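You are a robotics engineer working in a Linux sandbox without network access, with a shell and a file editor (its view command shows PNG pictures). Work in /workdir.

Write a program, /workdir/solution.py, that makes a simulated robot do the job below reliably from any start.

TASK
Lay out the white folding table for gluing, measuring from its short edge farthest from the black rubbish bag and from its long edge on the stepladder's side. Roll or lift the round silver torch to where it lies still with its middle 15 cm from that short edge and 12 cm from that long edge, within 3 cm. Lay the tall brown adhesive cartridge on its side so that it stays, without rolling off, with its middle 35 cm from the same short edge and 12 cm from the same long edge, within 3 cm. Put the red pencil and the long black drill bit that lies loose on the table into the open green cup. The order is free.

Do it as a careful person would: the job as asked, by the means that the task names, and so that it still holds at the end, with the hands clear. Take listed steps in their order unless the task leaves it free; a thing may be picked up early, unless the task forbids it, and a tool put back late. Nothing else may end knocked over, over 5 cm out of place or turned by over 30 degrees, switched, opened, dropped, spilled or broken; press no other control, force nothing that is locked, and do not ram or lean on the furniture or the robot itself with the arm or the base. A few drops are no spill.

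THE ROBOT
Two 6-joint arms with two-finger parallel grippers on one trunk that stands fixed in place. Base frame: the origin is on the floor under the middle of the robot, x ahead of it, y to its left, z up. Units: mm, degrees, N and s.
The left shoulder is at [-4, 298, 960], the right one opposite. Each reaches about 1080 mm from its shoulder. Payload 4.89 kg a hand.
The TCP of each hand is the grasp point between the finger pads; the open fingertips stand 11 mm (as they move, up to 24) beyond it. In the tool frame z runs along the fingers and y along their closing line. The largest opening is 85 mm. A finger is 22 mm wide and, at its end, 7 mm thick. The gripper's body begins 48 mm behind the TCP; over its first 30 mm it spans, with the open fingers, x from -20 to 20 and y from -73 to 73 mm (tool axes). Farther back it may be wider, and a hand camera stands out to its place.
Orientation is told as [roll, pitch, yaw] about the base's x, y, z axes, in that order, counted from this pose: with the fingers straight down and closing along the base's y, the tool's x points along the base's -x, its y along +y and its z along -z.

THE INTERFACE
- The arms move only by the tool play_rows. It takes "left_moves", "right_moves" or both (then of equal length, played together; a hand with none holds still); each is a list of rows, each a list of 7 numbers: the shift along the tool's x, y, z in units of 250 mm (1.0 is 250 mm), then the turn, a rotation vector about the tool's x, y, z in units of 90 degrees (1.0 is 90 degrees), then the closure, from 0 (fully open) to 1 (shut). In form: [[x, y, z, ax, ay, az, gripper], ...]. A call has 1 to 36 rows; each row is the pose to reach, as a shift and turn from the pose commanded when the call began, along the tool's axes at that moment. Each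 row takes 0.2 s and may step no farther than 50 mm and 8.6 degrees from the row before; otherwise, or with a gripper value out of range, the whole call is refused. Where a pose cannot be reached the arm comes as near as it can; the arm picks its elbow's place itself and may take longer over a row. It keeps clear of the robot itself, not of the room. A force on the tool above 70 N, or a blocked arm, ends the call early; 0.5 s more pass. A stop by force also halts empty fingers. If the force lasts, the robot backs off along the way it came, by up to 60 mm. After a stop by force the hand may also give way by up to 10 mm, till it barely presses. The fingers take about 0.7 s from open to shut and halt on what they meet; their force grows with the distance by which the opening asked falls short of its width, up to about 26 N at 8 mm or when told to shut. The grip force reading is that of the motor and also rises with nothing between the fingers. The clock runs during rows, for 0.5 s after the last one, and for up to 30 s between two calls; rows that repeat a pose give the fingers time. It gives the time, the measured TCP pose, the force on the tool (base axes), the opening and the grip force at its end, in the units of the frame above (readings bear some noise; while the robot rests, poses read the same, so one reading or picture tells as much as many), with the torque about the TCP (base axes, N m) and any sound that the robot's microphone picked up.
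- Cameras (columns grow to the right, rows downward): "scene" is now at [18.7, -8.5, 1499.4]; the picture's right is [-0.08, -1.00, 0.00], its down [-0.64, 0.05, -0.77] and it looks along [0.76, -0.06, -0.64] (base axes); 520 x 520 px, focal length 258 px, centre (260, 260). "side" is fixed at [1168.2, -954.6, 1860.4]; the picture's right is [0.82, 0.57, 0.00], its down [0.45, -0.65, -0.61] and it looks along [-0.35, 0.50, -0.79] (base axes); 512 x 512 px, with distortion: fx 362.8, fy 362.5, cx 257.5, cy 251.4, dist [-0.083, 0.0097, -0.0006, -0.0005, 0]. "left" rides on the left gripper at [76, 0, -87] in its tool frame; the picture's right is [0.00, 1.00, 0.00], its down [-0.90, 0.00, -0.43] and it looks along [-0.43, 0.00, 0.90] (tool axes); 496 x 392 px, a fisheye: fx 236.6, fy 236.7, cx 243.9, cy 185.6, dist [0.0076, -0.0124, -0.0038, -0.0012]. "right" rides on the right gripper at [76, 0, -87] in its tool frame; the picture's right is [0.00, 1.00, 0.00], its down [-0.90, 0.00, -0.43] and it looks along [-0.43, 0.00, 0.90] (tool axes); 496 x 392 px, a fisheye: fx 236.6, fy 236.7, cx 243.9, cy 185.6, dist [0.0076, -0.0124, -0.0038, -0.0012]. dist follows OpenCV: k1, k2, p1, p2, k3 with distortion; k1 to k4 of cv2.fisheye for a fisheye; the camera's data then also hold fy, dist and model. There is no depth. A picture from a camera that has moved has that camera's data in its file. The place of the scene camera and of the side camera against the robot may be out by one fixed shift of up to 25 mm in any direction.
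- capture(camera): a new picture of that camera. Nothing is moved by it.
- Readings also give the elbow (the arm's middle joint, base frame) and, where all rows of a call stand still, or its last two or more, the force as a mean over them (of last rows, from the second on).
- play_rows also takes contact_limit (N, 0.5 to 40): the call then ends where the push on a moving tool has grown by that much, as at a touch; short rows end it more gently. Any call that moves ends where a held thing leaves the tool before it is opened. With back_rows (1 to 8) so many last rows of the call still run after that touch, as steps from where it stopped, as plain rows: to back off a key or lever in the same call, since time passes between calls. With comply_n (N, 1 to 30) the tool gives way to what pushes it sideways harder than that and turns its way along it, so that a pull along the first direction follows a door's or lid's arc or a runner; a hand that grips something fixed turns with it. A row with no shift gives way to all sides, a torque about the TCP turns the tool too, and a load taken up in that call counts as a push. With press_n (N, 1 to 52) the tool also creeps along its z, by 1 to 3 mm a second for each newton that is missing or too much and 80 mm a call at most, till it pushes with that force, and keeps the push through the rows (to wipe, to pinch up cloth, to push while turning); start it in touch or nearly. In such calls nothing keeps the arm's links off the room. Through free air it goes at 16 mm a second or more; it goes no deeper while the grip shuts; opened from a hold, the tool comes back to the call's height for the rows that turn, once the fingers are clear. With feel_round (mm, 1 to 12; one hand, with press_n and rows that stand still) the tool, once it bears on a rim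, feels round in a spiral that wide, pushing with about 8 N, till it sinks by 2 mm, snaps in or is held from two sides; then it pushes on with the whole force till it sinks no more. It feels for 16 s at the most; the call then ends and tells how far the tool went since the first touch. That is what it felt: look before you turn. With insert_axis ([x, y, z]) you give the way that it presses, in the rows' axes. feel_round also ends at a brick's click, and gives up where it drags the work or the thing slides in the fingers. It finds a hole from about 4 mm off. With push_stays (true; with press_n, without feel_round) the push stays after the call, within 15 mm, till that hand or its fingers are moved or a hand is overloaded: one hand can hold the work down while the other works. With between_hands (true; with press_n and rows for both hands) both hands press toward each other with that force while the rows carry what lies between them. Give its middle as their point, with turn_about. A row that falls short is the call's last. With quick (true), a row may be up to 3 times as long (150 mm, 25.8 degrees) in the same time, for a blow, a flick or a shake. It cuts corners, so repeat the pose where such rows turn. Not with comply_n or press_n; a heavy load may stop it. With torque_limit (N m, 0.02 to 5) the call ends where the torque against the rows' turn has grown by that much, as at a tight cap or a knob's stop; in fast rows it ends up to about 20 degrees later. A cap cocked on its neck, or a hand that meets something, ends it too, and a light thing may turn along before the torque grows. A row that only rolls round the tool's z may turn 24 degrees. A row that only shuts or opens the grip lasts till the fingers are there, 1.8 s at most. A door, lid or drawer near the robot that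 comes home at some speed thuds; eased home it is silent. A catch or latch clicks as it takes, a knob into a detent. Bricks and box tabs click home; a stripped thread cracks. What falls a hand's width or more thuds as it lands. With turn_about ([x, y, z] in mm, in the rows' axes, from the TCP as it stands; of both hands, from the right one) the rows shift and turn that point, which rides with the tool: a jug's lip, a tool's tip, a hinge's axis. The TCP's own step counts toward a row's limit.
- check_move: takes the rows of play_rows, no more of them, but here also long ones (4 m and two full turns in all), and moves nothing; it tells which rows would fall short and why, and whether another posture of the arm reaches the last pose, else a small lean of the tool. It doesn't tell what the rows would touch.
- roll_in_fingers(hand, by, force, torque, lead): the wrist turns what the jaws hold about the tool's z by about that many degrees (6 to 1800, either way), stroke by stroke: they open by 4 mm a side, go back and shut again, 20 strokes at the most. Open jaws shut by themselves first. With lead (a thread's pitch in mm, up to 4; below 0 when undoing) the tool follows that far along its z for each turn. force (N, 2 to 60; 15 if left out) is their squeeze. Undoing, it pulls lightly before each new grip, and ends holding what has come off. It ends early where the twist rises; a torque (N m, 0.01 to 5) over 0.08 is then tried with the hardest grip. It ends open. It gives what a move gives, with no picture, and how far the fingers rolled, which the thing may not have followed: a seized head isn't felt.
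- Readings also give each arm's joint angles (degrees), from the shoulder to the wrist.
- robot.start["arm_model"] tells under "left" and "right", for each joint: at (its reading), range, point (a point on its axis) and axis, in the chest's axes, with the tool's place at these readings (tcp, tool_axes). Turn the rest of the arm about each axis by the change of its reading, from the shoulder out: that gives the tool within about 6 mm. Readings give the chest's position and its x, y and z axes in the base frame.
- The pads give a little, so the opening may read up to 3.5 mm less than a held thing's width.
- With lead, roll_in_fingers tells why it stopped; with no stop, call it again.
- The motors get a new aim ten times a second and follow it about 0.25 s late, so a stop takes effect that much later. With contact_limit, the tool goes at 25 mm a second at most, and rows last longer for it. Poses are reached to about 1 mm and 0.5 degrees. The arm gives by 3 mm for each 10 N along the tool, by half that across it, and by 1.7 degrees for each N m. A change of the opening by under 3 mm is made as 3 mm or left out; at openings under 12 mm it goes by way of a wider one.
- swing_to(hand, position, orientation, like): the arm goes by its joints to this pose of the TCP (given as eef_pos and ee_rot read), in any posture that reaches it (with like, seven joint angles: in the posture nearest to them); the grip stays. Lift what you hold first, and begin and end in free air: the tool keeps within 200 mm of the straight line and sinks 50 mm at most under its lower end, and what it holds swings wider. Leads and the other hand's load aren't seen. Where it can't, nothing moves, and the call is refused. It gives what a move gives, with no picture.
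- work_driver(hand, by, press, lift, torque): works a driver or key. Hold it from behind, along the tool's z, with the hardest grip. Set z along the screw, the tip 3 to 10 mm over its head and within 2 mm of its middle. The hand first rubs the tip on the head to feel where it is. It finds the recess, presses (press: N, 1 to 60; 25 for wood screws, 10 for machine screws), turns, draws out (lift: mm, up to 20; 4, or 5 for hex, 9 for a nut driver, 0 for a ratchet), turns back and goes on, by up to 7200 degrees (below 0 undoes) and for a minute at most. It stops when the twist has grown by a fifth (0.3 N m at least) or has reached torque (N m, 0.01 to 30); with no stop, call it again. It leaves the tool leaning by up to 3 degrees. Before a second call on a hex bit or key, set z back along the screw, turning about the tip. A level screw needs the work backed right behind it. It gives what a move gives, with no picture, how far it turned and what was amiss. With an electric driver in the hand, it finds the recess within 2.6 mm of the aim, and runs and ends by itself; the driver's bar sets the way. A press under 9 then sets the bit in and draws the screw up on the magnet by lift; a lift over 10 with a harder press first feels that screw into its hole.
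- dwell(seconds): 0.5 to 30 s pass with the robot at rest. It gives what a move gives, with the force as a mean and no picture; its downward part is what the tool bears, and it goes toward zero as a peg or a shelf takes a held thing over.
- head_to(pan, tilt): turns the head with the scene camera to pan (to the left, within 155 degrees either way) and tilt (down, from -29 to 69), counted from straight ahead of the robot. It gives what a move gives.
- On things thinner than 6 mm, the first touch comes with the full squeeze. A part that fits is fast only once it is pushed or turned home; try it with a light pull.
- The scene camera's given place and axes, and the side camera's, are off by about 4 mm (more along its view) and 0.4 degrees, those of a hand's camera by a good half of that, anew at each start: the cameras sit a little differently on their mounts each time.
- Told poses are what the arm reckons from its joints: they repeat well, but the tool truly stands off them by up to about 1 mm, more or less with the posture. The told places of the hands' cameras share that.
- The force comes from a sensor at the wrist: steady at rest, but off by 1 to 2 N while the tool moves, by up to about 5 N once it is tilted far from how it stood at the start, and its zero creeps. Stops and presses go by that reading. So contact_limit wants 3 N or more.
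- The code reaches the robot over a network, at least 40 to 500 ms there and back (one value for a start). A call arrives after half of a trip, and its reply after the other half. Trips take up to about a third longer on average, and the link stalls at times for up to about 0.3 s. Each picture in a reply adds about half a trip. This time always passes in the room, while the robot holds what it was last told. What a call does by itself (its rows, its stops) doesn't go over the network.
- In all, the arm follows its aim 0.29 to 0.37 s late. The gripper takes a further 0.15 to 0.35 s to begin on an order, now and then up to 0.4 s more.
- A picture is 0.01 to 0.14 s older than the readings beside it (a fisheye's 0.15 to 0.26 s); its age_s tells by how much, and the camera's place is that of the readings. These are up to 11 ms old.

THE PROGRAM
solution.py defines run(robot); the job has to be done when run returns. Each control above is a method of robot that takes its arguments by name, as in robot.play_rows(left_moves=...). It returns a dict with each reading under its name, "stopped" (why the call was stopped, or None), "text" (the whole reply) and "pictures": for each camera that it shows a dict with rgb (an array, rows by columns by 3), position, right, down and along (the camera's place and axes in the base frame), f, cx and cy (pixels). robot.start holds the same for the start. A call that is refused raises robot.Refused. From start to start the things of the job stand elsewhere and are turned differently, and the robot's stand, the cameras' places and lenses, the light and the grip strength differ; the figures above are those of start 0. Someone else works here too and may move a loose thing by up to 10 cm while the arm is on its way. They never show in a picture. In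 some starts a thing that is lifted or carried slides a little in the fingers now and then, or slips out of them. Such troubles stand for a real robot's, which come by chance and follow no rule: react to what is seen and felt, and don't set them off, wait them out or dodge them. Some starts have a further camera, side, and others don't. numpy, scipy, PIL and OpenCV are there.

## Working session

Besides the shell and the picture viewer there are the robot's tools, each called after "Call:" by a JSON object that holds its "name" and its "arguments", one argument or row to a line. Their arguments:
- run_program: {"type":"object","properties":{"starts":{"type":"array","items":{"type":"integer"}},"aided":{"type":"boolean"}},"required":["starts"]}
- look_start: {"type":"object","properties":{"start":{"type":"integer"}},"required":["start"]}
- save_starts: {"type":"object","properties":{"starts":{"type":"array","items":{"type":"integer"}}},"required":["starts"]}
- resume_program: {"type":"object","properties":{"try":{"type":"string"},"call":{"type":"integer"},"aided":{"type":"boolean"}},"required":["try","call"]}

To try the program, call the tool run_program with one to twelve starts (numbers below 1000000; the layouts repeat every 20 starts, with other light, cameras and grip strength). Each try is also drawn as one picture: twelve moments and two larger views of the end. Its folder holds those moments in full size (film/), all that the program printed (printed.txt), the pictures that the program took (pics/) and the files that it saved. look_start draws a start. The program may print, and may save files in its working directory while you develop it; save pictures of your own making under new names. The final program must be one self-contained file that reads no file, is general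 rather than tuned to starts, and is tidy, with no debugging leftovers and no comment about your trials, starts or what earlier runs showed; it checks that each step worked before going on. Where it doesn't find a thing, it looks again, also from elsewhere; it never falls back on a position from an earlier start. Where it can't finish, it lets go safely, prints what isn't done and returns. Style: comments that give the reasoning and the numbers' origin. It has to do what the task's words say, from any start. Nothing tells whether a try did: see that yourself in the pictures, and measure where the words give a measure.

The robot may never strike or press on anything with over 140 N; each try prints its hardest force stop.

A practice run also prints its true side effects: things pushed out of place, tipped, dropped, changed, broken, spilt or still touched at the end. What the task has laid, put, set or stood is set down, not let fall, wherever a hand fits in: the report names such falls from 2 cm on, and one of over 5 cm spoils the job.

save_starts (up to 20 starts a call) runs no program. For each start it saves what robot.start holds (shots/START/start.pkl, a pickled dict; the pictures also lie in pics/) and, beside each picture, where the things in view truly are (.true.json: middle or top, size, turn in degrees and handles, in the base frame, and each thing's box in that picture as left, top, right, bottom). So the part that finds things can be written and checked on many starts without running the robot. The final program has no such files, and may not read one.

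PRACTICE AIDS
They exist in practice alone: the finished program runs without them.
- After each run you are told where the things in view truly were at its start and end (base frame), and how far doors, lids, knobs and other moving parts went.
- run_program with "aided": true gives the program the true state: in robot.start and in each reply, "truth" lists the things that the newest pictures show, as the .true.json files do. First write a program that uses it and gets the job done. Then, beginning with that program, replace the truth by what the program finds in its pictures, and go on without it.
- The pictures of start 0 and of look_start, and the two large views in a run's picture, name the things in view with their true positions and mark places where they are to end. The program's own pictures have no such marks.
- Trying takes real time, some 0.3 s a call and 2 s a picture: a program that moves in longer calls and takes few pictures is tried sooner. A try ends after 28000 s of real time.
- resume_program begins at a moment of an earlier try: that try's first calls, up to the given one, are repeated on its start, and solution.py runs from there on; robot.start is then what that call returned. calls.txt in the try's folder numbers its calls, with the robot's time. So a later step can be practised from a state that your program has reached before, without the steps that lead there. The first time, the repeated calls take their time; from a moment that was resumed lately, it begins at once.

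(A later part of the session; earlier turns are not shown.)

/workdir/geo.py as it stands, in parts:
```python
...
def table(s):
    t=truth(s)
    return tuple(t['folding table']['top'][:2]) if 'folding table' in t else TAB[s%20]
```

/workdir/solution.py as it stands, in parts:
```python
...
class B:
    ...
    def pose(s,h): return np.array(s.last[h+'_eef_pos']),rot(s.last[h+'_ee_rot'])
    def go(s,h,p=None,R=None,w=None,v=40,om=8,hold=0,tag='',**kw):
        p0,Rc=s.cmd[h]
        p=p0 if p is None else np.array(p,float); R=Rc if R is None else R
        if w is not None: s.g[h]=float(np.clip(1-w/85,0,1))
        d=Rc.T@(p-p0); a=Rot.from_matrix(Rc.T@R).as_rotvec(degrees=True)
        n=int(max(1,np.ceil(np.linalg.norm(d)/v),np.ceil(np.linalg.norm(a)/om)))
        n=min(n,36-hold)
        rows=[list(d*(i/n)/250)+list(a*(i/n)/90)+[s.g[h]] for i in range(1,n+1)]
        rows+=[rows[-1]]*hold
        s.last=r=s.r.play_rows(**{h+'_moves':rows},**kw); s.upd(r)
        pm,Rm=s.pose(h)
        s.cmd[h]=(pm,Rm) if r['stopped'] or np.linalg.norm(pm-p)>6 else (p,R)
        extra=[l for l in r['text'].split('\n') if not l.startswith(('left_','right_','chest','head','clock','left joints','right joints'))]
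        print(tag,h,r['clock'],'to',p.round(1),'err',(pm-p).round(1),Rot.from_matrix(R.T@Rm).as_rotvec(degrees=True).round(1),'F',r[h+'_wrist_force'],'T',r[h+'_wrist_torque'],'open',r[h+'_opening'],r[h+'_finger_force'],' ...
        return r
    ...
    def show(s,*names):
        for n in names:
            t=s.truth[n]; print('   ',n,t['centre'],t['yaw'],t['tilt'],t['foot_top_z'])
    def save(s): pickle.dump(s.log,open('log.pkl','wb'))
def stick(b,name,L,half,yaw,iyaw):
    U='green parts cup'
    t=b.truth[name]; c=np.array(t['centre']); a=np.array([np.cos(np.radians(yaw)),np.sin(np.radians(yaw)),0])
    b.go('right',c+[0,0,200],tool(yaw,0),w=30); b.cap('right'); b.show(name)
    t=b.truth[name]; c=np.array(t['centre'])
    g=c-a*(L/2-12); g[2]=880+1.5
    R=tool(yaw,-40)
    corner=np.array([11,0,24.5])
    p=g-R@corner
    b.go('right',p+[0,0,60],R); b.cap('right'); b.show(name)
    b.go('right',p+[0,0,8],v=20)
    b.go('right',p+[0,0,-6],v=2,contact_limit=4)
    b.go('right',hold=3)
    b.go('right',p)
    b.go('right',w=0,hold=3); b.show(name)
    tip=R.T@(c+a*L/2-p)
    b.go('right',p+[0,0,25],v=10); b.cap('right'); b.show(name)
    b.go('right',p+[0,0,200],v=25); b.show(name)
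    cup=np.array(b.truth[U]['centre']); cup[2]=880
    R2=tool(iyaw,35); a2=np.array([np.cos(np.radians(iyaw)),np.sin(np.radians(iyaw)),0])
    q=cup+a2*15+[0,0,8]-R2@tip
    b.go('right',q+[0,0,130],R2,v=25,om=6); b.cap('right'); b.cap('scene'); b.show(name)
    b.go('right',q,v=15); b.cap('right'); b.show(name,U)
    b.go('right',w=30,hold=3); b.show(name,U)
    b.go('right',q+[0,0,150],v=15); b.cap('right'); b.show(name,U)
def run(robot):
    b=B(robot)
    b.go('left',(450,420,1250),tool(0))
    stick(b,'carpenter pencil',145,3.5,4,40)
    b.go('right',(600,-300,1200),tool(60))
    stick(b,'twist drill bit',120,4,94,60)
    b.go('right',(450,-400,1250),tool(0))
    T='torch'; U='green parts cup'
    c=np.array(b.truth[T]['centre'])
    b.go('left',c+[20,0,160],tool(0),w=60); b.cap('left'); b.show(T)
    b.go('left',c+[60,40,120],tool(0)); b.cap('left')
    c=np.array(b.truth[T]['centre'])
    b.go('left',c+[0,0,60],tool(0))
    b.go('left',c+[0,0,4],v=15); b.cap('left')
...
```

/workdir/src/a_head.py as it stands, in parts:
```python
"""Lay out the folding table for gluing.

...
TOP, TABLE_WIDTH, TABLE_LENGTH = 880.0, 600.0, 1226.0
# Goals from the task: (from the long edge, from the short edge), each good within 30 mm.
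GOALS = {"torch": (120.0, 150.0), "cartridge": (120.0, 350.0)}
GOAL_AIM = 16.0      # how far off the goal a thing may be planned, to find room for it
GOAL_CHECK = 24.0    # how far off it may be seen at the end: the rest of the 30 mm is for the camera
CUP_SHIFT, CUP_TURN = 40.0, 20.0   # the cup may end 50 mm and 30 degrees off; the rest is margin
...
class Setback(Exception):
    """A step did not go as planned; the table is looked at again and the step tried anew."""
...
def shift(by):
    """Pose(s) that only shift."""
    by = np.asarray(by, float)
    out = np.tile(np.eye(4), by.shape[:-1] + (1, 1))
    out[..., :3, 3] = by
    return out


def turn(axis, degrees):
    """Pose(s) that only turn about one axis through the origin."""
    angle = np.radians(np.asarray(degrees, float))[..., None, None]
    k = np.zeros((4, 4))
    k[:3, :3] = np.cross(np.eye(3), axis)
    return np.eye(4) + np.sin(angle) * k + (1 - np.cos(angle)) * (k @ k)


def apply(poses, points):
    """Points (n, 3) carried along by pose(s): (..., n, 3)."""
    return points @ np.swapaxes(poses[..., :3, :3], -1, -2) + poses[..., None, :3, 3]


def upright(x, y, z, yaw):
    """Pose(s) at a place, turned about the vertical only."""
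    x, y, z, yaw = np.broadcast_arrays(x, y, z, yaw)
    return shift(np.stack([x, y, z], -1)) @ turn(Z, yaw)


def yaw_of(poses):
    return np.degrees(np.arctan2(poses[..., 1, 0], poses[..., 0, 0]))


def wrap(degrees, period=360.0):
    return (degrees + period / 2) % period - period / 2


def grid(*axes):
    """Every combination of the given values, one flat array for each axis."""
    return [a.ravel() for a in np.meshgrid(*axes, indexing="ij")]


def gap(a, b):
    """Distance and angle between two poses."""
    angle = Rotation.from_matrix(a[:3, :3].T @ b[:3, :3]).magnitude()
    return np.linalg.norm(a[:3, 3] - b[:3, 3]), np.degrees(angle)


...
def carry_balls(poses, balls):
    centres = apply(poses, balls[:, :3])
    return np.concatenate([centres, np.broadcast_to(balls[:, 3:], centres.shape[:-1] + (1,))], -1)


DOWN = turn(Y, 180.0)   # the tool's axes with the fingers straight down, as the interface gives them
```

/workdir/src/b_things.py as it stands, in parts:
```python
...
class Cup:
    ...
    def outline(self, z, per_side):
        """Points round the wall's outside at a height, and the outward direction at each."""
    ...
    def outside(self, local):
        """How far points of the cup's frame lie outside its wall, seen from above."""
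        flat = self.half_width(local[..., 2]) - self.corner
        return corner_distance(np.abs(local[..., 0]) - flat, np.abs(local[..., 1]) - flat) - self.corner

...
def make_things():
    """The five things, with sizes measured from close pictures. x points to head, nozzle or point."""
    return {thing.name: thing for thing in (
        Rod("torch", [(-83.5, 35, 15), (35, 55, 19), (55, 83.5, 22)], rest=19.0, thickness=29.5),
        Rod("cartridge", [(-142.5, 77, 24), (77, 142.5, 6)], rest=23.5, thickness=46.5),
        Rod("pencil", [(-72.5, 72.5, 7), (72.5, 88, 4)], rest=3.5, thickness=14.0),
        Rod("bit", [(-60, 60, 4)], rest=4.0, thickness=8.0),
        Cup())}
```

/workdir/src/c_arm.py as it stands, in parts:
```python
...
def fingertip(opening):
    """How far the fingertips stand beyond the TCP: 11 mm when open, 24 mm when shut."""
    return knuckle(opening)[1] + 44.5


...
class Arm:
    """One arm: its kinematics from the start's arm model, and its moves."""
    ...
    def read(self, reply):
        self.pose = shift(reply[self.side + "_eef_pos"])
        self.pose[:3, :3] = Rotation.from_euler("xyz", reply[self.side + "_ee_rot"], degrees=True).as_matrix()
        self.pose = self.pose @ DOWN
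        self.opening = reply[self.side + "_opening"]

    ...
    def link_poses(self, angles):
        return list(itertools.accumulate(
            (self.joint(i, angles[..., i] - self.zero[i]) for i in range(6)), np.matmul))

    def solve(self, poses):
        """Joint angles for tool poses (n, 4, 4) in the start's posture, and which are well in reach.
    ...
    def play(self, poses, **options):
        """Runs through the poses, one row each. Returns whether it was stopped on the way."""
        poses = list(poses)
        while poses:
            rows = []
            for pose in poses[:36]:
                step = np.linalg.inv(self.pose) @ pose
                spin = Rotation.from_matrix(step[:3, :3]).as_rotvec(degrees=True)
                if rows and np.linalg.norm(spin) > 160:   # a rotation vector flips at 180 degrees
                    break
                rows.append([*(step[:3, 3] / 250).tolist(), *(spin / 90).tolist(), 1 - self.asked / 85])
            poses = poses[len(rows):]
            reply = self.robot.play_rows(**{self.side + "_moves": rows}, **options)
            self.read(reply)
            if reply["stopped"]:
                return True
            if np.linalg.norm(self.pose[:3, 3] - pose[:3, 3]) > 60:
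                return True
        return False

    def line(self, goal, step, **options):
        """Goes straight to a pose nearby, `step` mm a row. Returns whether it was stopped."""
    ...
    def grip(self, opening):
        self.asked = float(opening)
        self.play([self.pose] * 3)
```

```bash
cd /workdir; cat > src/e_plan.py <<'E'
# ---------------------------------------------------------------------------------- planning

class Table:
    """The table top, measured from one corner: `across` from the long edge, `along` from the short."""

    def __init__(self, corner, across, along):
        self.corner, self.axes = np.r_[corner[:2], TOP], np.array([across, along, Z])

    def point(self, across, along, height=0.0):
        return self.corner + np.stack(np.broadcast_arrays(across, along, height), -1) @ self.axes

    def measure(self, points):
        return (points - self.corner) @ self.axes.T

    def inset(self, points):
        """How far points lie inside the table's outline."""
        local = self.measure(points)[..., :2]
        return np.minimum(local, (TABLE_WIDTH, TABLE_LENGTH) - local).min(-1)


class Scene:
    """What stands on the table, for judging how near a hand or a held thing comes to it."""
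    CELL, BORDER, LEVELS = 4.0, 60.0, 85   # the clutter map: cell, rim round the table, 340 mm high

    def __init__(self):
        self.table = None
        self.things = make_things()
        self.field = None

    def set_clutter(self, heights):
        """Turns a height map of all that is not part of the job into a field of distances."""
        solid = (np.arange(self.LEVELS) + 0.5) * self.CELL < heights[..., None]
        self.field = (ndimage.distance_transform_edt(~solid) * self.CELL - self.CELL / 2).astype(np.float32)

    def clutter_distance(self, points):
        cells = (self.table.measure(points) + (self.BORDER, self.BORDER, -self.CELL / 2)) / self.CELL
        inside = np.clip(cells, 0, np.array(self.field.shape) - 1)
        near = ndimage.map_coordinates(self.field, np.moveaxis(inside, -1, 0), order=1)
        return np.hypot(near, np.linalg.norm((cells - inside) * self.CELL, axis=-1))

    def clearance(self, balls, without=()):
        """The least gap from each set of balls (..., n, 4) to the clutter and the other things."""
        centres = balls[..., :3]
        distance = self.clutter_distance(centres)
        for thing in self.things.values():
            if thing.pose is not None and thing not in without:
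                distance = np.minimum(distance, thing.distance(centres))
        return (distance - balls[..., 3]).min(-1)


def crowding(clearance, least=2.0):
    """Cost of a gap: none from 25 mm on, 100 at a touch, and barred under `least`."""
    return np.where(clearance < least, np.inf, 100 * np.maximum(1 - clearance / 25, 0) ** 2)


def underside(balls):
    return (balls[..., 2] - balls[..., 3]).min(-1) - TOP


def rate(scene, arm, tools, back, opening, without):
    """Cost of working at each tool pose and of the straight way in to it from `back` (a shift)."""
    stages = [shift(back * share) @ tools for share in (0, 0.25, 0.6, 1)]
    solved = [arm.solve(stage) for stage in stages]
    good = np.all([ok & (np.abs(angles - solved[0][0]).max(-1) < 60) for angles, ok in solved], 0)
    cost, clear = np.full(len(tools), np.inf), np.inf
    if good.any():
        for stage, (angles, _) in zip(stages, solved):
            balls = arm.balls(stage[good], angles[good], opening)
            clear = np.minimum(clear, scene.clearance(balls, without))
            # Only the fingers (the smallest balls) may come right down to the table.
            clear = np.minimum(clear, 2 * underside(balls[:, balls[0, :, 3] > 5]))
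        cost[good] = crowding(clear)
    return cost, solved[0][0]


def find_route(scene, arm, start, goal, opening, cargo=None, without=(), lift=0.0):
    """A clear way between two tool poses, as rows, or None. `cargo`: held balls in the tool frame.

    The tool rises, passes one free point and comes down again. It turns as it would if the joints
    went evenly from end to end, so that the wrist turns the way its stops allow. Of many such ways
    the cheapest wins: short and roomy and, with cargo, low and over the table in case it slips.
    """
    step, count = (35.0, 500) if cargo is None else (22.0, 900)
    ends = np.stack([start, goal])
    end_angles, _ = arm.solve(ends)

    def attitude(shares):
        return arm.link_poses(end_angles[0] + shares[:, None] * (end_angles[1] - end_angles[0]))[-1] @ arm.tool

    def body(poses, angles):
        balls = arm.balls(poses, angles, opening)
        return balls if cargo is None else np.concatenate([balls, carry_balls(poses, cargo)], -2)

    marks = Rotation.from_matrix(attitude(np.linspace(0, 1, 41))[:, :3, :3])
    turn_rows = 40 * np.degrees((marks[:-1].inv() * marks[1:]).magnitude().max()) / (7.5 if cargo is None else 5.5)
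    end_balls = body(ends, end_angles)
    least = min(6.0, scene.clearance(end_balls, without).min() - 1.5)
    lowest = min(8.0, underside(end_balls).min() - 0.5)

    random = np.random.default_rng(0)
    size = np.linspace(0, 1, count)[:, None] ** 0.7   # from the straight line to wide detours
    first = start[:3, 3] + Z * (lift + 260 * size * random.random((count, 1)) ** 1.5)
    last = goal[:3, 3] + Z * 260 * size * random.random((count, 1)) ** 1.5
    where = random.uniform(0.15, 0.85, (count, 1))
    middle = first + where * (last - first) + size * random.uniform((-260, -200, -20), (120, 200, 200), (count, 3))
    turned = np.clip(where + size * random.uniform(-1, 1, (count, 1)), 0, 1)[:, 0]
    corners = np.stack(np.broadcast_arrays(start[:3, 3], first, middle, last, goal[:3, 3]), 1)
    lengths = np.linalg.norm(np.diff(corners, axis=1), axis=-1)
    best, best_cost = None, np.inf
    for i in np.argsort(lengths.sum(1)):
        if lengths[i].sum() >= best_cost:
            break
        shares = np.array([0, 0, turned[i], 1, 1])
        rows = np.ceil(np.maximum(lengths[i] / step, np.diff(shares) * turn_rows)).astype(int)
        # Every corner is repeated, or the arm, which lags by 0.3 s, would cut it.
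        at = np.concatenate([np.r_[np.linspace(k, k + 1, n + 1)[1:], k + 1] for k, n in enumerate(rows) if n] or [[4]])
        poses = attitude(np.interp(at, range(5), shares))
        poses[:, :3, 3] = np.stack([np.interp(at, range(5), c) for c in corners[i].T], -1)
        angles, good = arm.solve(poses)
        if not good[np.argmax(good):].all() or np.abs(np.diff(np.r_[end_angles[:1], angles], axis=0)).max() > 25:
            continue
        balls = body(poses, angles)
        if underside(balls).min() < lowest:
            continue
        cost = lengths[i].sum()
        if cargo is not None:
            held = balls[:, -len(cargo):]
            off_table = np.maximum(50 - scene.table.inset(held[..., :3].mean(1)), 0)
            cost += step * np.sum(underside(held) / 100 + off_table / 10)
        if cost < best_cost:
            cost += step * np.sum(crowding(scene.clearance(balls, without) * 0.7, least * 0.7)) / 8
        if cost < best_cost:
            best, best_cost = poses, cost
    return best


class Way:
    """One kind of handling: each of the grips may go with each of the picks and each of the puts.

    Grips are tool poses in the thing's frame; picks and puts are poses of the thing (more than one
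    pick where it is round); each comes with a cost. `drop` is the length of the last, straight way down.
    """

    def __init__(self, grips, picks, puts, drop):
        self.grips, self.picks, self.puts, self.drop = grips, picks, puts, drop


class Plan:
    """One hand's grip on a thing, where it takes it and where it sets it down."""

    def __init__(self, cost, arm, grip, pick, back, put, drop):
        self.cost, self.arm, self.grip, self.put, self.drop = cost, arm, grip, put, drop
        self.tool, self.back = pick @ grip, back


def openings(thing):
    """Finger opening on the way in (10 mm spare a side for the camera's error), and for letting go."""
    return thing.thickness + 20, thing.thickness + 12


def cargo_of(thing, grip):
    return carry_balls(np.linalg.inv(grip), thing.balls)


def rate_puts(scene, arm, thing, grip, way, without):
    puts, put_costs = way.puts
    cost, angles = rate(scene, arm, puts @ grip, Z * max(way.drop, 70), openings(thing)[1], without)
    return cost + put_costs, angles


def plan_handling(scene, arms, thing, ways, without=()):
    """The cheapest grip, pick and put that has a clear route, or None."""
    without = (thing, *without)
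    plans = []
    for way, arm in itertools.product(ways, arms):
        (grips, grip_costs), (picks, pick_costs) = way.grips, way.picks
        if not len(way.puts[0]):
            continue
        tools = (picks[None] @ grips[:, None]).reshape(-1, 4, 4)
        # A standing rod is met along the fingers; all else from above.
        back = -100 * tools[:, :3, 2] if picks[0][2, 0] > 0.9 else np.tile(90 * Z, (len(tools), 1))
        costs, angles = rate(scene, arm, tools, back, openings(thing)[0], without)
        costs = costs.reshape(len(grips), -1) + grip_costs[:, None] + pick_costs
        for g in np.argsort(costs.min(1))[:14]:
            p = np.argmin(costs[g])
            if np.isfinite(costs[g, p]):
                put_costs, put_angles = rate_puts(scene, arm, thing, grips[g], way, without)
                total = costs[g, p] + put_costs + np.abs(put_angles - angles[g * len(picks) + p]).max(-1) / 15
                k = np.argmin(total)
                plans.append(Plan(total[k], arm, grips[g], picks[p], back[g * len(picks) + p], way.puts[0][k], way.drop))
    for plan in sorted((p for p in plans if np.isfinite(p.cost)), key=lambda p: p.cost)[:6]:
        if find_route(scene, plan.arm, plan.tool, shift(Z * plan.drop) @ plan.put @ plan.grip, thing.thickness,
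                      cargo_of(thing, plan.grip), without, lift=min(plan.drop, 20)) is not None:
            return plan
    return None


def rod_grips(rod, places, tilts, cost):
    """Grips across a rod. A positive tilt leans the fingers toward its +x end."""
    place, tilt, flip = grid(places, tilts, (0, 180))
    tools = turn(Y, -tilt) @ turn(Z, flip) @ DOWN
    tip, angle = fingertip(rod.thickness), np.radians(tilt)
    if rod.rest < 10:
        # Flat on the table: the pads' lowest corner goes to 1 mm above it.
        corner = tools[:, :3, 2] * tip - np.sign(tilt)[:, None] * 11 * turn(Y, -tilt)[:, :3, 0]
        tools[:, :3, 3] = place[:, None] * X + (1 - rod.rest) * Z - corner
    else:
        # Round: its axis lies 13 mm up the pads, or less where the tips would come within 4 mm of the table.
        depth = np.minimum(13, (rod.rest - 4 - 11 * np.abs(np.sin(angle))) / np.cos(angle))
        tools[:, :3, 3] = place[:, None] * X - tools[:, :3, 2] * (tip - depth)[:, None]
    return tools, cost(place, tilt)


def rolled(pose, rolls, cost_per_degree):
    return pose @ turn(X, rolls), cost_per_degree * np.abs(np.array(rolls, float))


def usable(scene, thing, poses, costs, without=(), least=2.0):
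    """The poses at which the thing itself has room, with the cost of crowding added."""
    costs = costs + crowding(scene.clearance(carry_balls(poses, thing.balls), (thing, *without)), least)
    return poses[np.isfinite(costs)], costs[np.isfinite(costs)]


def cheapest(poses, costs, count):
    order = np.argsort(costs)[:count]
    return poses[order], costs[order]


def goal_poses(scene, rod):
    """Lying poses with the middle near the rod's goal, in every direction, and what the miss costs."""
    across, along, yaw = grid(*[np.arange(-16, 17, 4)] * 2, np.arange(0, 360, 5))
    miss = np.hypot(across, along)
    centres = scene.table.point(GOALS[rod.name][0] + across, GOALS[rod.name][1] + along, rod.rest)
    near = miss <= GOAL_AIM
    return (shift(centres) @ turn(Z, yaw))[near], 25 * (miss[near] / GOAL_AIM) ** 2


def torch_ways(scene):
    torch = scene.things["torch"]
    poses, costs = goal_poses(scene, torch)
    # Square to the long edge it leaves most room for the cartridge, and would not roll toward that edge.
    costs = costs + 30 * np.abs(poses[:, :3, 0] @ scene.table.axes[1])
    # The switch begins at the middle and runs toward the head, so the fingers keep to the tail's side.
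    grips = rod_grips(torch, (-18, -35), (-20, 0, 20), lambda place, tilt: -(place + 18) / 2 + np.abs(tilt) / 4)
    return [Way(grips, rolled(torch.pose, (0,), 0), cheapest(*usable(scene, torch, poses, costs), 80), 20)]


def cup_poses(scene, centre, reach, turns, step):
    """Places for the cup round a pose, with its whole foot on the table's flat, and how far off they are."""
    dx, dy, yaw = grid(*[np.arange(-(reach // step), reach // step + 1) * step] * 2, turns)
    poses = upright(centre[0, 3] + dx, centre[1, 3] + dy, TOP, yaw_of(centre) + yaw)
    cup = scene.things["cup"]
    foot = cup.outline(0, 2)[0]
    allowed = min(6.0, scene.table.inset(apply(centre, foot)).min()) - 0.01
    good = (np.hypot(dx, dy) <= reach) & (scene.table.inset(apply(poses, foot)).min(-1) >= allowed)
    return poses[good], np.hypot(dx, dy)[good], np.abs(yaw)[good]


def cup_end_poses(scene, home, without):
    """Where the cup may stand at the end, with the cost of leaving it there."""
    poses, distance, angle = cup_poses(scene, home, CUP_SHIFT, (-CUP_TURN, -CUP_TURN / 2, 0, CUP_TURN / 2, CUP_TURN), 4.0)
    costs = 25 * (distance / CUP_SHIFT) ** 2 + 12 * (angle / CUP_TURN) ** 2
    clear = scene.clearance(carry_balls(poses, scene.things["cup"].balls), without)
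    good = clear >= min(3.0, clear[np.argmin(costs)])
    return poses[good], costs[good] + crowding(2 * clear[good], -np.inf) / 4


def cartridge_ways(scene, puts):
    """Its weight centres about 30 mm from the middle toward the base: the nearer the grip, the less it twists."""
    cartridge = scene.things["cartridge"]
    poses, costs = cheapest(*puts, 60)
    rolls, roll_costs = rolled(poses[:, None], (-15, 0, 15), 0.4)
    puts = rolls.reshape(-1, 4, 4), (costs[:, None] + roll_costs).ravel()
    if cartridge.standing:
        grips = rod_grips(cartridge, (-35, -15, 5, 20), (-35, -25, -10),
                          lambda place, tilt: ((place + 30) / 10) ** 2)
        picks = rolled(cartridge.pose, np.arange(0, 360, 10), 0)
    else:
        grips = rod_grips(cartridge, (-70, -50, -30, -10, 10), (-25, 0, 25),
                          lambda place, tilt: ((place + 30) / 10) ** 2 + np.abs(tilt) / 5)
        picks = rolled(cartridge.pose, (-15, 0, 15), 0.4)
    return [Way(grips, picks, puts, 40)]


def cup_ways(scene, puts):
    """The cup is wider than the hand, so one wall is pinched, at its middle and 20 mm deep."""
    cup = scene.things["cup"]
    wall, tilt, flip = grid((0, 90, 180, 270), (-25, 0, 25), (0, 180))
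    slope = np.degrees(np.arctan2(cup.rim - cup.foot, cup.height))
    rim = shift((0, cup.rim - cup.thickness / 2, cup.height)) @ turn(X, -slope)
    grips = turn(Z, wall) @ rim @ turn(Y, tilt) @ turn(Z, flip) @ DOWN @ shift(Z * (20 - fingertip(0)))
    return [Way((grips, np.abs(tilt) / 4), (cup.pose[None], np.zeros(1)), cheapest(*puts, 40), 6)]


def stick_ways(scene, stick):
    """A stick is taken near one end with the fingers aslant, so that it can be stood in the cup.

    There it leans away from the hand, with its lower end 3 mm above the floor.
    """
    cup = scene.things["cup"]
    ways = []
    for down in (1, -1):   # which end goes down
        top, bottom = (stick.parts[0][0], stick.ends[1]) if down > 0 else (stick.parts[0][1], stick.ends[0])
        grips = rod_grips(stick, (top + down * 16,), down * np.array((0, 15, 30, 42, 52)),
                          lambda place, tilt: np.abs(np.abs(tilt) - 42) / 5)
        heading, lean, aside, roll = grid(np.arange(0, 360, 15), (16, 26), (-18, 0, 18), (0,))
        foot = np.stack([abs(top - bottom) / 2 * np.sin(np.radians(lean)), aside, np.full(len(lean), cup.floor + 6)], -1)
        poses = (cup.pose @ turn(Z, heading) @ shift(foot) @ turn(Y, 90 - lean) @ turn(X, roll)
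                 @ turn(Z, 90 - 90 * down) @ shift(-bottom * X))
        clear = np.min([scene.clearance(carry_balls(shift(Z * up) @ poses, stick.balls), (stick,))
                        for up in range(0, 120, 12)], 0)
        costs = crowding(clear, 4.0) + (26 - lean) / 2
        good = np.isfinite(costs)
        ways.append(Way(grips, rolled(stick.pose, (0,), 0), (poses[good], costs[good]), cup.height + 12))
    return ways


E
cat > src/f_job.py <<'E'
# ---------------------------------------------------------------------------------- the job

class NoRoom(Setback):
    """No clear way was found; nothing is held and nothing has changed on the table."""


class Job:
    def __init__(self, robot):
        self.robot = robot
        self.arms = [Arm(robot, "left"), Arm(robot, "right")]
        self.scene = Scene()
        self.torch, self.cartridge, self.pencil, self.bit, self.cup = self.scene.things.values()
        self.in_cup = []
        self.cup_home = None

    # ---- moving

    def rest_pose(self, arm):
        """Before the arm's own shoulder, short of the table and above all that stands on it."""
        return upright(430, arm.points[0, 1] * 1.15, TOP + 350, 0) @ DOWN

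    def travel(self, arm, goal, opening):
        """Brings an empty hand to a pose, once the other hand is out of the way."""
        for other in self.arms:
            if other is not arm and gap(other.pose, self.rest_pose(other))[0] > 20:
                self.fly(other, self.rest_pose(other), 85)
        self.fly(arm, goal, opening)

    def fly(self, arm, goal, opening):
        route = find_route(self.scene, arm, arm.pose, goal, max(opening, arm.asked))
        if route is None:
            raise NoRoom(f"no clear way for the {arm.side} hand")
        arm.asked = opening
        if arm.play(route) or gap(arm.pose, goal)[0] > 5:
            raise Setback(f"the {arm.side} hand did not get to where it was sent")

    def holds(self, arm, thing):
        return abs(arm.opening - thing.thickness) < 2 + thing.thickness / 8

    def pick_up(self, thing, make_plan):
        """Goes to the thing, looks at it once more from just before it, and closes the fingers on it."""
        for _ in range(4):
            plan = make_plan()
            if plan is None:
                raise NoRoom(f"no clear way to handle the {thing.name}")
            arm, planned = plan.arm, thing.pose
            self.travel(arm, shift(plan.back) @ plan.tool, openings(thing)[0])
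            self.glance(arm, thing)
            moved, turned = gap(planned, thing.pose)
            if moved < 12 and turned < 8:
                break
        else:
            raise Setback(f"the {thing.name} is never where it was last seen")
        tool = thing.pose @ np.linalg.inv(planned) @ plan.tool
        arm.line(shift(plan.back * 0.8) @ tool, 15)
        if arm.line(tool, 15, contact_limit=5) and gap(arm.pose, tool)[0] > 3:
            arm.line(shift(plan.back) @ tool, 20)
            raise Setback(f"the fingers met something on the way to the {thing.name}")
        arm.grip(0)
        if not self.holds(arm, thing):
            arm.grip(openings(thing)[0])
            arm.line(shift(plan.back) @ tool, 20)
            raise Setback(f"the fingers did not close on the {thing.name}")
        return plan

    def handle(self, thing, make_plan):
        """Picks a thing up, carries it and sets it down."""
        riders = [(stick, np.linalg.inv(self.cup.pose) @ stick.pose) for stick in self.in_cup
                  if thing is self.cup and stick.pose is not None]
        plan = self.pick_up(thing, make_plan)
        arm, without = plan.arm, [thing] + [stick for stick, _ in riders]
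        goal = plan.put @ plan.grip
        route = find_route(self.scene, arm, arm.pose, shift(Z * plan.drop) @ goal, thing.thickness,
                           cargo_of(thing, plan.grip), without, lift=min(plan.drop, 20))
        if route is None:
            arm.grip(openings(thing)[0])
            arm.line(shift(plan.back) @ arm.pose, 20)
            raise NoRoom(f"no clear way to carry the {thing.name}")
        stopped = arm.play(route)
        if not self.holds(arm, thing):
            thing.pose = None
            raise Setback(f"the {thing.name} slipped out of the fingers")
        if stopped:
            raise Setback(f"the {thing.name} could not be carried on")
        if thing in (self.pencil, self.bit):
            planned = self.cup.pose
            self.glance(arm, self.cup)
            goal = self.cup.pose @ np.linalg.inv(planned) @ goal
            arm.line(shift(Z * plan.drop) @ goal, 15)
        arm.line(shift(Z * 8) @ goal, 15, contact_limit=5)
        arm.line(shift(Z * (0 if thing in (self.pencil, self.bit) else -4)) @ goal, 2, contact_limit=3)
        thing.pose = arm.pose @ np.linalg.inv(plan.grip)
        for stick, inside in riders:
            stick.pose = thing.pose @ inside
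        arm.grip(openings(thing)[1])
        arm.line(shift(Z * max(plan.drop, 70)) @ goal, 15)
        self.inspect(thing)

    # ---- the steps

    def put_in_cup(self, stick):
        self.handle(stick, lambda: plan_handling(self.scene, self.arms, stick, stick_ways(self.scene, stick)))
        self.in_cup.append(stick)

    def lay_torch(self):
        self.handle(self.torch, lambda: plan_handling(self.scene, self.arms, self.torch, torch_ways(self.scene)))

    def cartridge_puts(self):
        """Poses for the cartridge that leave the cup a place near its own, with the cost of both."""
        loose = (self.cup, self.cartridge, *self.in_cup)
        poses, costs = cheapest(*usable(self.scene, self.cartridge, *goal_poses(self.scene, self.cartridge), loose, 0.0), 1500)
        balls = carry_balls(poses, self.cartridge.balls)
        best = np.full(len(poses), np.inf)
        for end, end_cost in zip(*cup_end_poses(self.scene, self.cup_home, loose)):
            local = (balls[..., :3] - end[:3, 3]) @ end[:3, :3]
            clear = (self.cup.outside(local) - balls[..., 3]).min(-1)
            best = np.minimum(best, end_cost + crowding(clear, -4.0))
        return poses[np.isfinite(best)], (costs + best)[np.isfinite(best)]

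    def plan_cartridge(self, puts):
        """A plan with the cup where it stands now."""
        poses, costs = puts
        clear = np.min([self.cup.distance(carry_balls(shift(Z * up) @ poses, self.cartridge.balls)[..., :3])
                        - self.cartridge.balls[:, 3] for up in (0, 40)], (0, 2))
        good = (clear > 6) & (costs < costs.min() + 40)
        return plan_handling(self.scene, self.arms, self.cartridge,
                             cartridge_ways(self.scene, (poses[good], costs[good] + crowding(clear[good]) / 2)))

    def lay_cartridge(self):
        """Moves the cup aside first where that makes the work much roomier."""
        puts = self.cartridge_puts()
        loose = (self.cup, *self.in_cup)
        free = plan_handling(self.scene, self.arms, self.cartridge, cartridge_ways(self.scene, puts), loose)
        if free is None:
            raise NoRoom("no clear way to handle the cartridge")
        direct = self.plan_cartridge(puts)
        if direct is None or direct.cost > free.cost + 70:
            self.move_cup(lambda: self.cup_parking(free))
        self.handle(self.cartridge, lambda: self.plan_cartridge(puts))

    def cup_parking(self, plan):
        """Places for the cup that keep it clear of a plan for the cartridge."""
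        tools = np.stack([shift(plan.back * s) @ plan.tool for s in (0, 0.5, 1)]
                         + [shift(Z * up) @ plan.put @ plan.grip for up in (0, 30, 60)])
        swept = np.concatenate([plan.arm.balls(tools, plan.arm.solve(tools)[0], openings(self.cartridge)[1]).reshape(-1, 4),
                                carry_balls(tools[3:], cargo_of(self.cartridge, plan.grip)).reshape(-1, 4)])
        poses, distance, angle = cup_poses(self.scene, self.cup_home, 160, (-15, 0, 15), 8.0)
        clear = np.array([(self.cup.distance(swept[:, :3], pose) - swept[:, 3]).min() for pose in poses])
        # Within its allowed shift it need not be brought back afterwards.
        costs = crowding(clear, 8.0) + distance / 5 + angle / 3 + 25 * (distance > CUP_SHIFT)
        return usable(self.scene, self.cup, poses, costs, self.in_cup, 4.0)

    def move_cup(self, make_puts):
        self.handle(self.cup, lambda: plan_handling(
            self.scene, self.arms, self.cup, cup_ways(self.scene, make_puts()),
            [s for s in self.in_cup if False]))

    def return_cup(self):
        self.move_cup(lambda: cup_end_poses(self.scene, self.cup_home, (self.cup, *self.in_cup)))

    def miss(self, rod):
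        if rod.pose is None or rod.standing:
            return np.inf
        return np.linalg.norm(self.scene.table.measure(rod.pose[:3, 3])[:2] - GOALS[rod.name])

    def open_steps(self):
        steps = []
        for stick in (self.pencil, self.bit):
            if stick not in self.in_cup:
                steps.append((f"putting the {stick.name} into the cup", lambda stick=stick: self.put_in_cup(stick)))
        if self.miss(self.torch) > GOAL_CHECK:
            steps.append(("laying the torch", self.lay_torch))
        if self.miss(self.cartridge) > GOAL_CHECK:
            steps.append(("laying the cartridge", self.lay_cartridge))
        else:
            moved, turned = gap(self.cup.pose, self.cup_home)
            if moved > CUP_SHIFT + 4 or turned > CUP_TURN + 4:
                steps.append(("putting the cup back", self.return_cup))
        return steps

    def work(self):
        self.survey()
        self.cup_home = self.cup.pose
        for _ in range(14):
            steps = self.open_steps()
            if not steps:
                break
            for name, step in steps:
                try:
                    print(name)
                    step()
                    break
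                except NoRoom as trouble:
                    print(trouble)
                except Setback as trouble:
                    print(trouble)
                    self.recover()
                    break
            else:
                break
        for arm in self.arms:
            self.fly(arm, self.rest_pose(arm), 85)
        print("not done:", [name for name, _ in self.open_steps()])


def run(robot):
    Job(robot).work()
E
cat > src/z_aided.py <<'E'


# ---- development only
import pickle, time
LOG=[]; TRUTH={}; NAMES={'torch':'torch','adhesive cartridge':'cartridge','carpenter pencil':'pencil','twist drill bit':'bit','green parts cup':'cup'}
class Spy:
    def __init__(s,r): s.r=r; s.start=r.start; s.Refused=r.Refused; s.n=0; s.seen={}; s.note(r.start,'start'); s.last=r.start
    def note(s,r,what):
        for t in r.get('truth',[]):
            n=t['name']
            if n in NAMES or n in('water bottle','impact driver','plinth clip pack','folding table'):
                c=t.get('centre',t.get('top')); TRUTH[n]=t
                if n in s.seen and np.linalg.norm(np.subtract(c,s.seen[n]))>4: print('      moved',n,s.seen[n],'->',c,t['yaw'],t.get('tilt'))
                if n not in s.seen or np.linalg.norm(np.subtract(c,s.seen[n]))>4: s.seen[n]=c
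    def __getattr__(s,name):
        def f(**kw):
            r=getattr(s.r,name)(**kw); s.n+=1
            if name=='play_rows':
                h='left' if 'left_moves' in kw else 'right'; s.last=r
                extra=[l[:110] for l in r['text'].split('\n') if not l.startswith(('left_','right_','chest','head','clock','left joints','right joints'))]
                print(f"   #{s.n} {r['clock']} {h} {len(kw[h+'_moves'])}r",r[h+'_eef_pos'],r[h+'_ee_rot'],'F',r[h+'_wrist_force'],'o',r[h+'_opening'],kw.get('contact_limit',''),extra or '')
            if name=='capture':
                print(f"   #{s.n} capture {kw['camera']} pic {len(LOG)}")
                LOG.append(dict(camera=kw['camera'],picture=r['pictures'][kw['camera']],truth=r.get('truth'),opening=s.last.get(kw['camera']+'_opening'),tag=TAG[0],call=s.n))
            s.note(r,name)
            return r
        return f
TAG=['']
def true_pose(t,thing,old=None):
    c=np.array(t['centre'],float)
    if thing.name=='cup':
        y=t['yaw']
        if old is not None: y=yaw_of(old)+wrap(y-yaw_of(old),90)
        return upright(c[0],c[1],TOP,y)
    if thing.name=='cartridge':
        if t['tilt']<20: return shift([c[0],c[1],TOP+142.5])@turn(Y,-90)
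        return upright(c[0],c[1],TOP+thing.rest,t['yaw']-90)
    if t['foot_top_z'][1]>TOP+60 and thing.name in('pencil','bit'):
        return shift(c)@turn(Z,t['yaw'])@turn(Y,t['tilt']) if thing.name=='pencil' else None
    return upright(c[0],c[1],TOP+thing.rest,t['yaw'])
def true_clutter(scene,tx,ty):
    u,v=np.meshgrid(np.arange(-60,661,4.),np.arange(-60,1287,4.),indexing='ij'); P=scene.table.point(u,v)[...,:2]-(tx,ty)
    H=np.zeros(u.shape)
    for c,sz,yaw,h in [((-54,302),(210,42),1,26),((-24,350),(210,42),3,26),((-34,325),(210,42),9,52),((-184,-35),(200,34),6,9),((-179,-75),(200,34),9,9),((-139,-190),(190,70),22,32),((-164,-350),(112,76),10,70),((-150,-348),(170,62),10,222),((136,485),(150,100),12,140),((180,110),(150,190),5,65),((130,-190),(320,260),0,90),((200,-420),(200,120),20,260)]:
        a=np.radians(yaw); d=P-c; H=np.where((np.abs(d@[np.cos(a),np.sin(a)])<sz[0]/2)&(np.abs(d@[-np.sin(a),np.cos(a)])<sz[1]/2),np.maximum(H,h),H)
    r=np.linalg.norm(P-(-14,-15),axis=-1); H=np.where(r<36,190,H); H=np.where(r<18,246,H)
    return H
class Aided(Job):
    def truth(s):
        for n,k in NAMES.items():
            if n in TRUTH: t=s.scene.things[k]; t.pose=true_pose(TRUTH[n],t,t.pose)
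    def snap(s,arm,tag): TAG[0]=tag; s.robot.capture(camera=arm.side)
    def survey(s):
        for a in s.arms:
            a.line(upright(480,300 if a.side=='left' else -450,1230,0)@turn(Y,-15)@DOWN,35)
        for a in s.arms: s.snap(a,'ready')
        s.snap(type('A',(),{'side':'scene'}),'ready')
        t=TRUTH.get('folding table'); 
        if t: tx,ty=t['top'][:2]
        else: b=TRUTH['water bottle']['centre']; tx,ty=b[0]+14,b[1]+15
        s.scene.table=T=Table(np.array([tx-300,ty+613]),X,-Y); s.scene.set_clutter(true_clutter(s.scene,tx,ty)); s.truth()
        cam=np.array([76,0,-87.])
        for a,vs in zip(s.arms,((80,200,320,440,560),(1120,1000,880,760,640))):
            for row,(u,pitch,yaw) in enumerate(((-40,-10,0),(90,-18,0))):
                for v in (vs if row==0 else vs[::-1]):
                    R=turn(Z,yaw)@turn(Y,pitch)@DOWN; p=shift(T.point(u,v,400)-R[:3,:3]@cam)@R
                    if a.solve(p[None])[1][0]: s.travel(a,p,85); s.snap(a,f'row{row}')
        s.truth()
    def glance(s,arm,thing): s.snap(arm,'glance '+thing.name); s.truth()
    def inspect(s,thing):
        s.truth()
        c=(s.cup if thing.name in('pencil','bit') else thing).pose[:3,3]
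        R=turn(Y,-12)@DOWN; p=shift([c[0]-45,c[1],TOP+280]-R[:3,:3]@[76,0,-87.])@R
        for a in sorted(s.arms,key=lambda a:gap(a.pose,p)[0]):
            if a.solve(p[None])[1][0]:
                try: s.travel(a,p,85); s.snap(a,'inspect '+thing.name); break
                except NoRoom as e: print(e)
        s.truth()
    def recover(s):
        for a in s.arms: a.line(shift(Z*60)@a.pose,20); s.fly(a,s.rest_pose(a),85)
        s.snap(type('A',(),{'side':'scene'}),'recover'); s.truth()
_ph=plan_handling
def plan_handling(scene,arms,thing,ways,without=()):
    t=time.process_time(); p=_ph(scene,arms,thing,ways,without)
    if p is None: print('  plan',thing.name,None)
    else: print('  plan',thing.name,p.arm.side,'cost %.0f'%p.cost,'grip',p.grip[:3,3].round(),p.grip[:3,2].round(2),'cam',p.grip[2,0].round(2),'toolz',p.tool[:3,2].round(2),'put',scene.table.measure(p.put[:3,3]).round(),p.put[:3,0].round(2),'toolz',(p.put@p.grip)[:3,2].round(2),'%.1fs'%(time.process_time()-t))
    return p
def run(robot):
    try: Aided(Spy(robot)).work()
    finally: pickle.dump(LOG,open('log.pkl','wb'))
E
cat src/a_head.py src/b_things.py src/c_arm.py src/e_plan.py src/f_job.py src/z_aided.py > solution.py
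cat > fake.py <<'E'
# kinematic stand-in for the robot, to exercise the planner offline
import sys,pickle,json,glob,numpy as np,time
import solution as S
from geo import truth,table
from scipy.spatial.transform import Rotation as Rot
class Fake:
    class Refused(Exception): pass
    def __init__(s,n):
        s.start=pickle.load(open(f'shots/{n}/start.pkl','rb')); s.st=dict(s.start); s.arms={h:S.Arm(s,h) for h in('left','right')}
        t=truth(n); tx,ty=table(n); t['folding table']={'name':'folding table','top':[tx,ty,880],'yaw':0}
        s.start['truth']=list(t.values()); s.t=0
    def play_rows(s,left_moves=None,right_moves=None,**kw):
        h='left' if left_moves else 'right'; rows=np.array(left_moves or right_moves); a=s.arms[h]
        assert len(rows)<=36
        P=S.shift(rows[:,:3]*250); P[:,:3,:3]=Rot.from_rotvec(rows[:,3:6]*90,degrees=True).as_matrix(); P=a.pose@P
        for p,q in zip([a.pose,*P],P): d,an=S.gap(p,q); assert d<=50 and an<=8.6,(d,an)
        a.pose=P[-1]; s.t+=.2*len(rows)+.7
        s.st[h+'_eef_pos']=a.pose[:3,3].round(1).tolist(); s.st[h+'_ee_rot']=Rot.from_matrix((a.pose@S.DOWN)[:3,:3]).as_euler('xyz',degrees=True).round(1).tolist(); s.st[h+'_opening']=85*(1-rows[-1,6]); s.st['clock']=round(s.t)
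        return dict(s.st,text='')
class J(S.Aided):
    def snap(s,*a): pass
    def holds(s,*a): return True
    def truth(s):
        if s.torch.pose is None: S.Aided.truth(s)
    def inspect(s,thing):
        if thing.name=='bit': thing.pose=None
        elif thing.name!='pencil': thing.pose=S.upright(*thing.pose[:2,3],S.TOP+getattr(thing,'rest',0),S.yaw_of(thing.pose))
        if thing.name!='bit': S.Aided.inspect(s,thing)
for n in map(int,sys.argv[1:]):
    print('=====',n); t=time.time(); S.TRUTH.clear(); r=Fake(n); J(S.Spy(r)).work(); print('cpu %.0f sim %.0f'%(time.time()-t,r.t))
E
python3 fake.py 0 4 | grep -v "^   #"
```

```text
===== 0
putting the pencil into the cup
  plan pencil left cost 10 grip [-65.  -0.  23.] [ 0.67  0.   -0.74] cam -0.67 toolz [ 0.67  0.05 -0.74] put [147. 448.  95.] [ 0.1   0.26 -0.96] toolz [-0.19 -0.49 -0.85] 1.5s
putting the bit into the cup
  plan bit None
no clear way to handle the bit
laying the torch
  plan torch left cost 1 grip [-18.  -0.  11.] [ 0.  0. -1.] cam -0.0 toolz [ 0.  0. -1.] put [120. 150.  19.] [1. 0. 0.] toolz [ 0.  0. -1.] 0.2s
putting the bit into the cup
  plan bit None
no clear way to handle the bit
laying the cartridge
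  plan cartridge left cost 73 grip [-31.  -0.   8.] [-0.42  0.   -0.91] cam 0.42 toolz [-0.   -0.91 -0.42] put [116. 362.  24.] [ 0.94 -0.34  0.  ] toolz [-0.4   0.14 -0.91] 1.1s
  plan cartridge None
  plan cup left cost 61 grip [-51.  -2. 114.] [ 0.06  0.42 -0.9 ] cam -0.42 toolz [ 0.12 -0.41 -0.9 ] put [172. 478.   0.] [-0.99 -0.16  0.  ] toolz [ 0.01 -0.43 -0.9 ] 2.8s
  plan cartridge left cost 105 grip [24. -0.  8.] [-0.42  0.   -0.91] cam -0.42 toolz [-0.   -0.91 -0.42] put [120. 366.  24.] [-1.    0.09  0.  ] toolz [ 0.42 -0.04 -0.91] 2.4s
putting the bit into the cup
  plan bit None
no clear way to handle the bit
not done: ['putting the bit into the cup']
cpu 14 sim 155
===== 4
putting the pencil into the cup
  plan pencil left cost 35 grip [65.  0. 23.] [-0.67  0.   -0.74] cam 0.67 toolz [ 0.67  0.05 -0.74] put [ 59. 370.  80.] [-0.19 -0.2   0.96] toolz [-0.37 -0.38 -0.85] 2.3s
putting the bit into the cup
  plan bit None
no clear way to handle the bit
laying the torch
  plan torch left cost 1 grip [-18.  -0.  11.] [ 0.  0. -1.] cam -0.0 toolz [ 0.  0. -1.] put [120. 150.  19.] [1. 0. 0.] toolz [ 0.  0. -1.] 0.2s
putting the bit into the cup
  plan bit None
no clear way to handle the bit
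laying the cartridge
  plan cartridge right cost 196 grip [-31.  -0.   8.] [-0.42  0.   -0.91] cam 0.42 toolz [ 0.91  0.   -0.42] put [120. 354.  24.] [-0.34  0.94  0.  ] toolz [ 0.36 -0.32 -0.88] 1.8s
  plan cartridge None
  plan cup None
no clear way to handle the cup
not done: ['putting the bit into the cup', 'laying the cartridge']
cpu 8 sim 104
```

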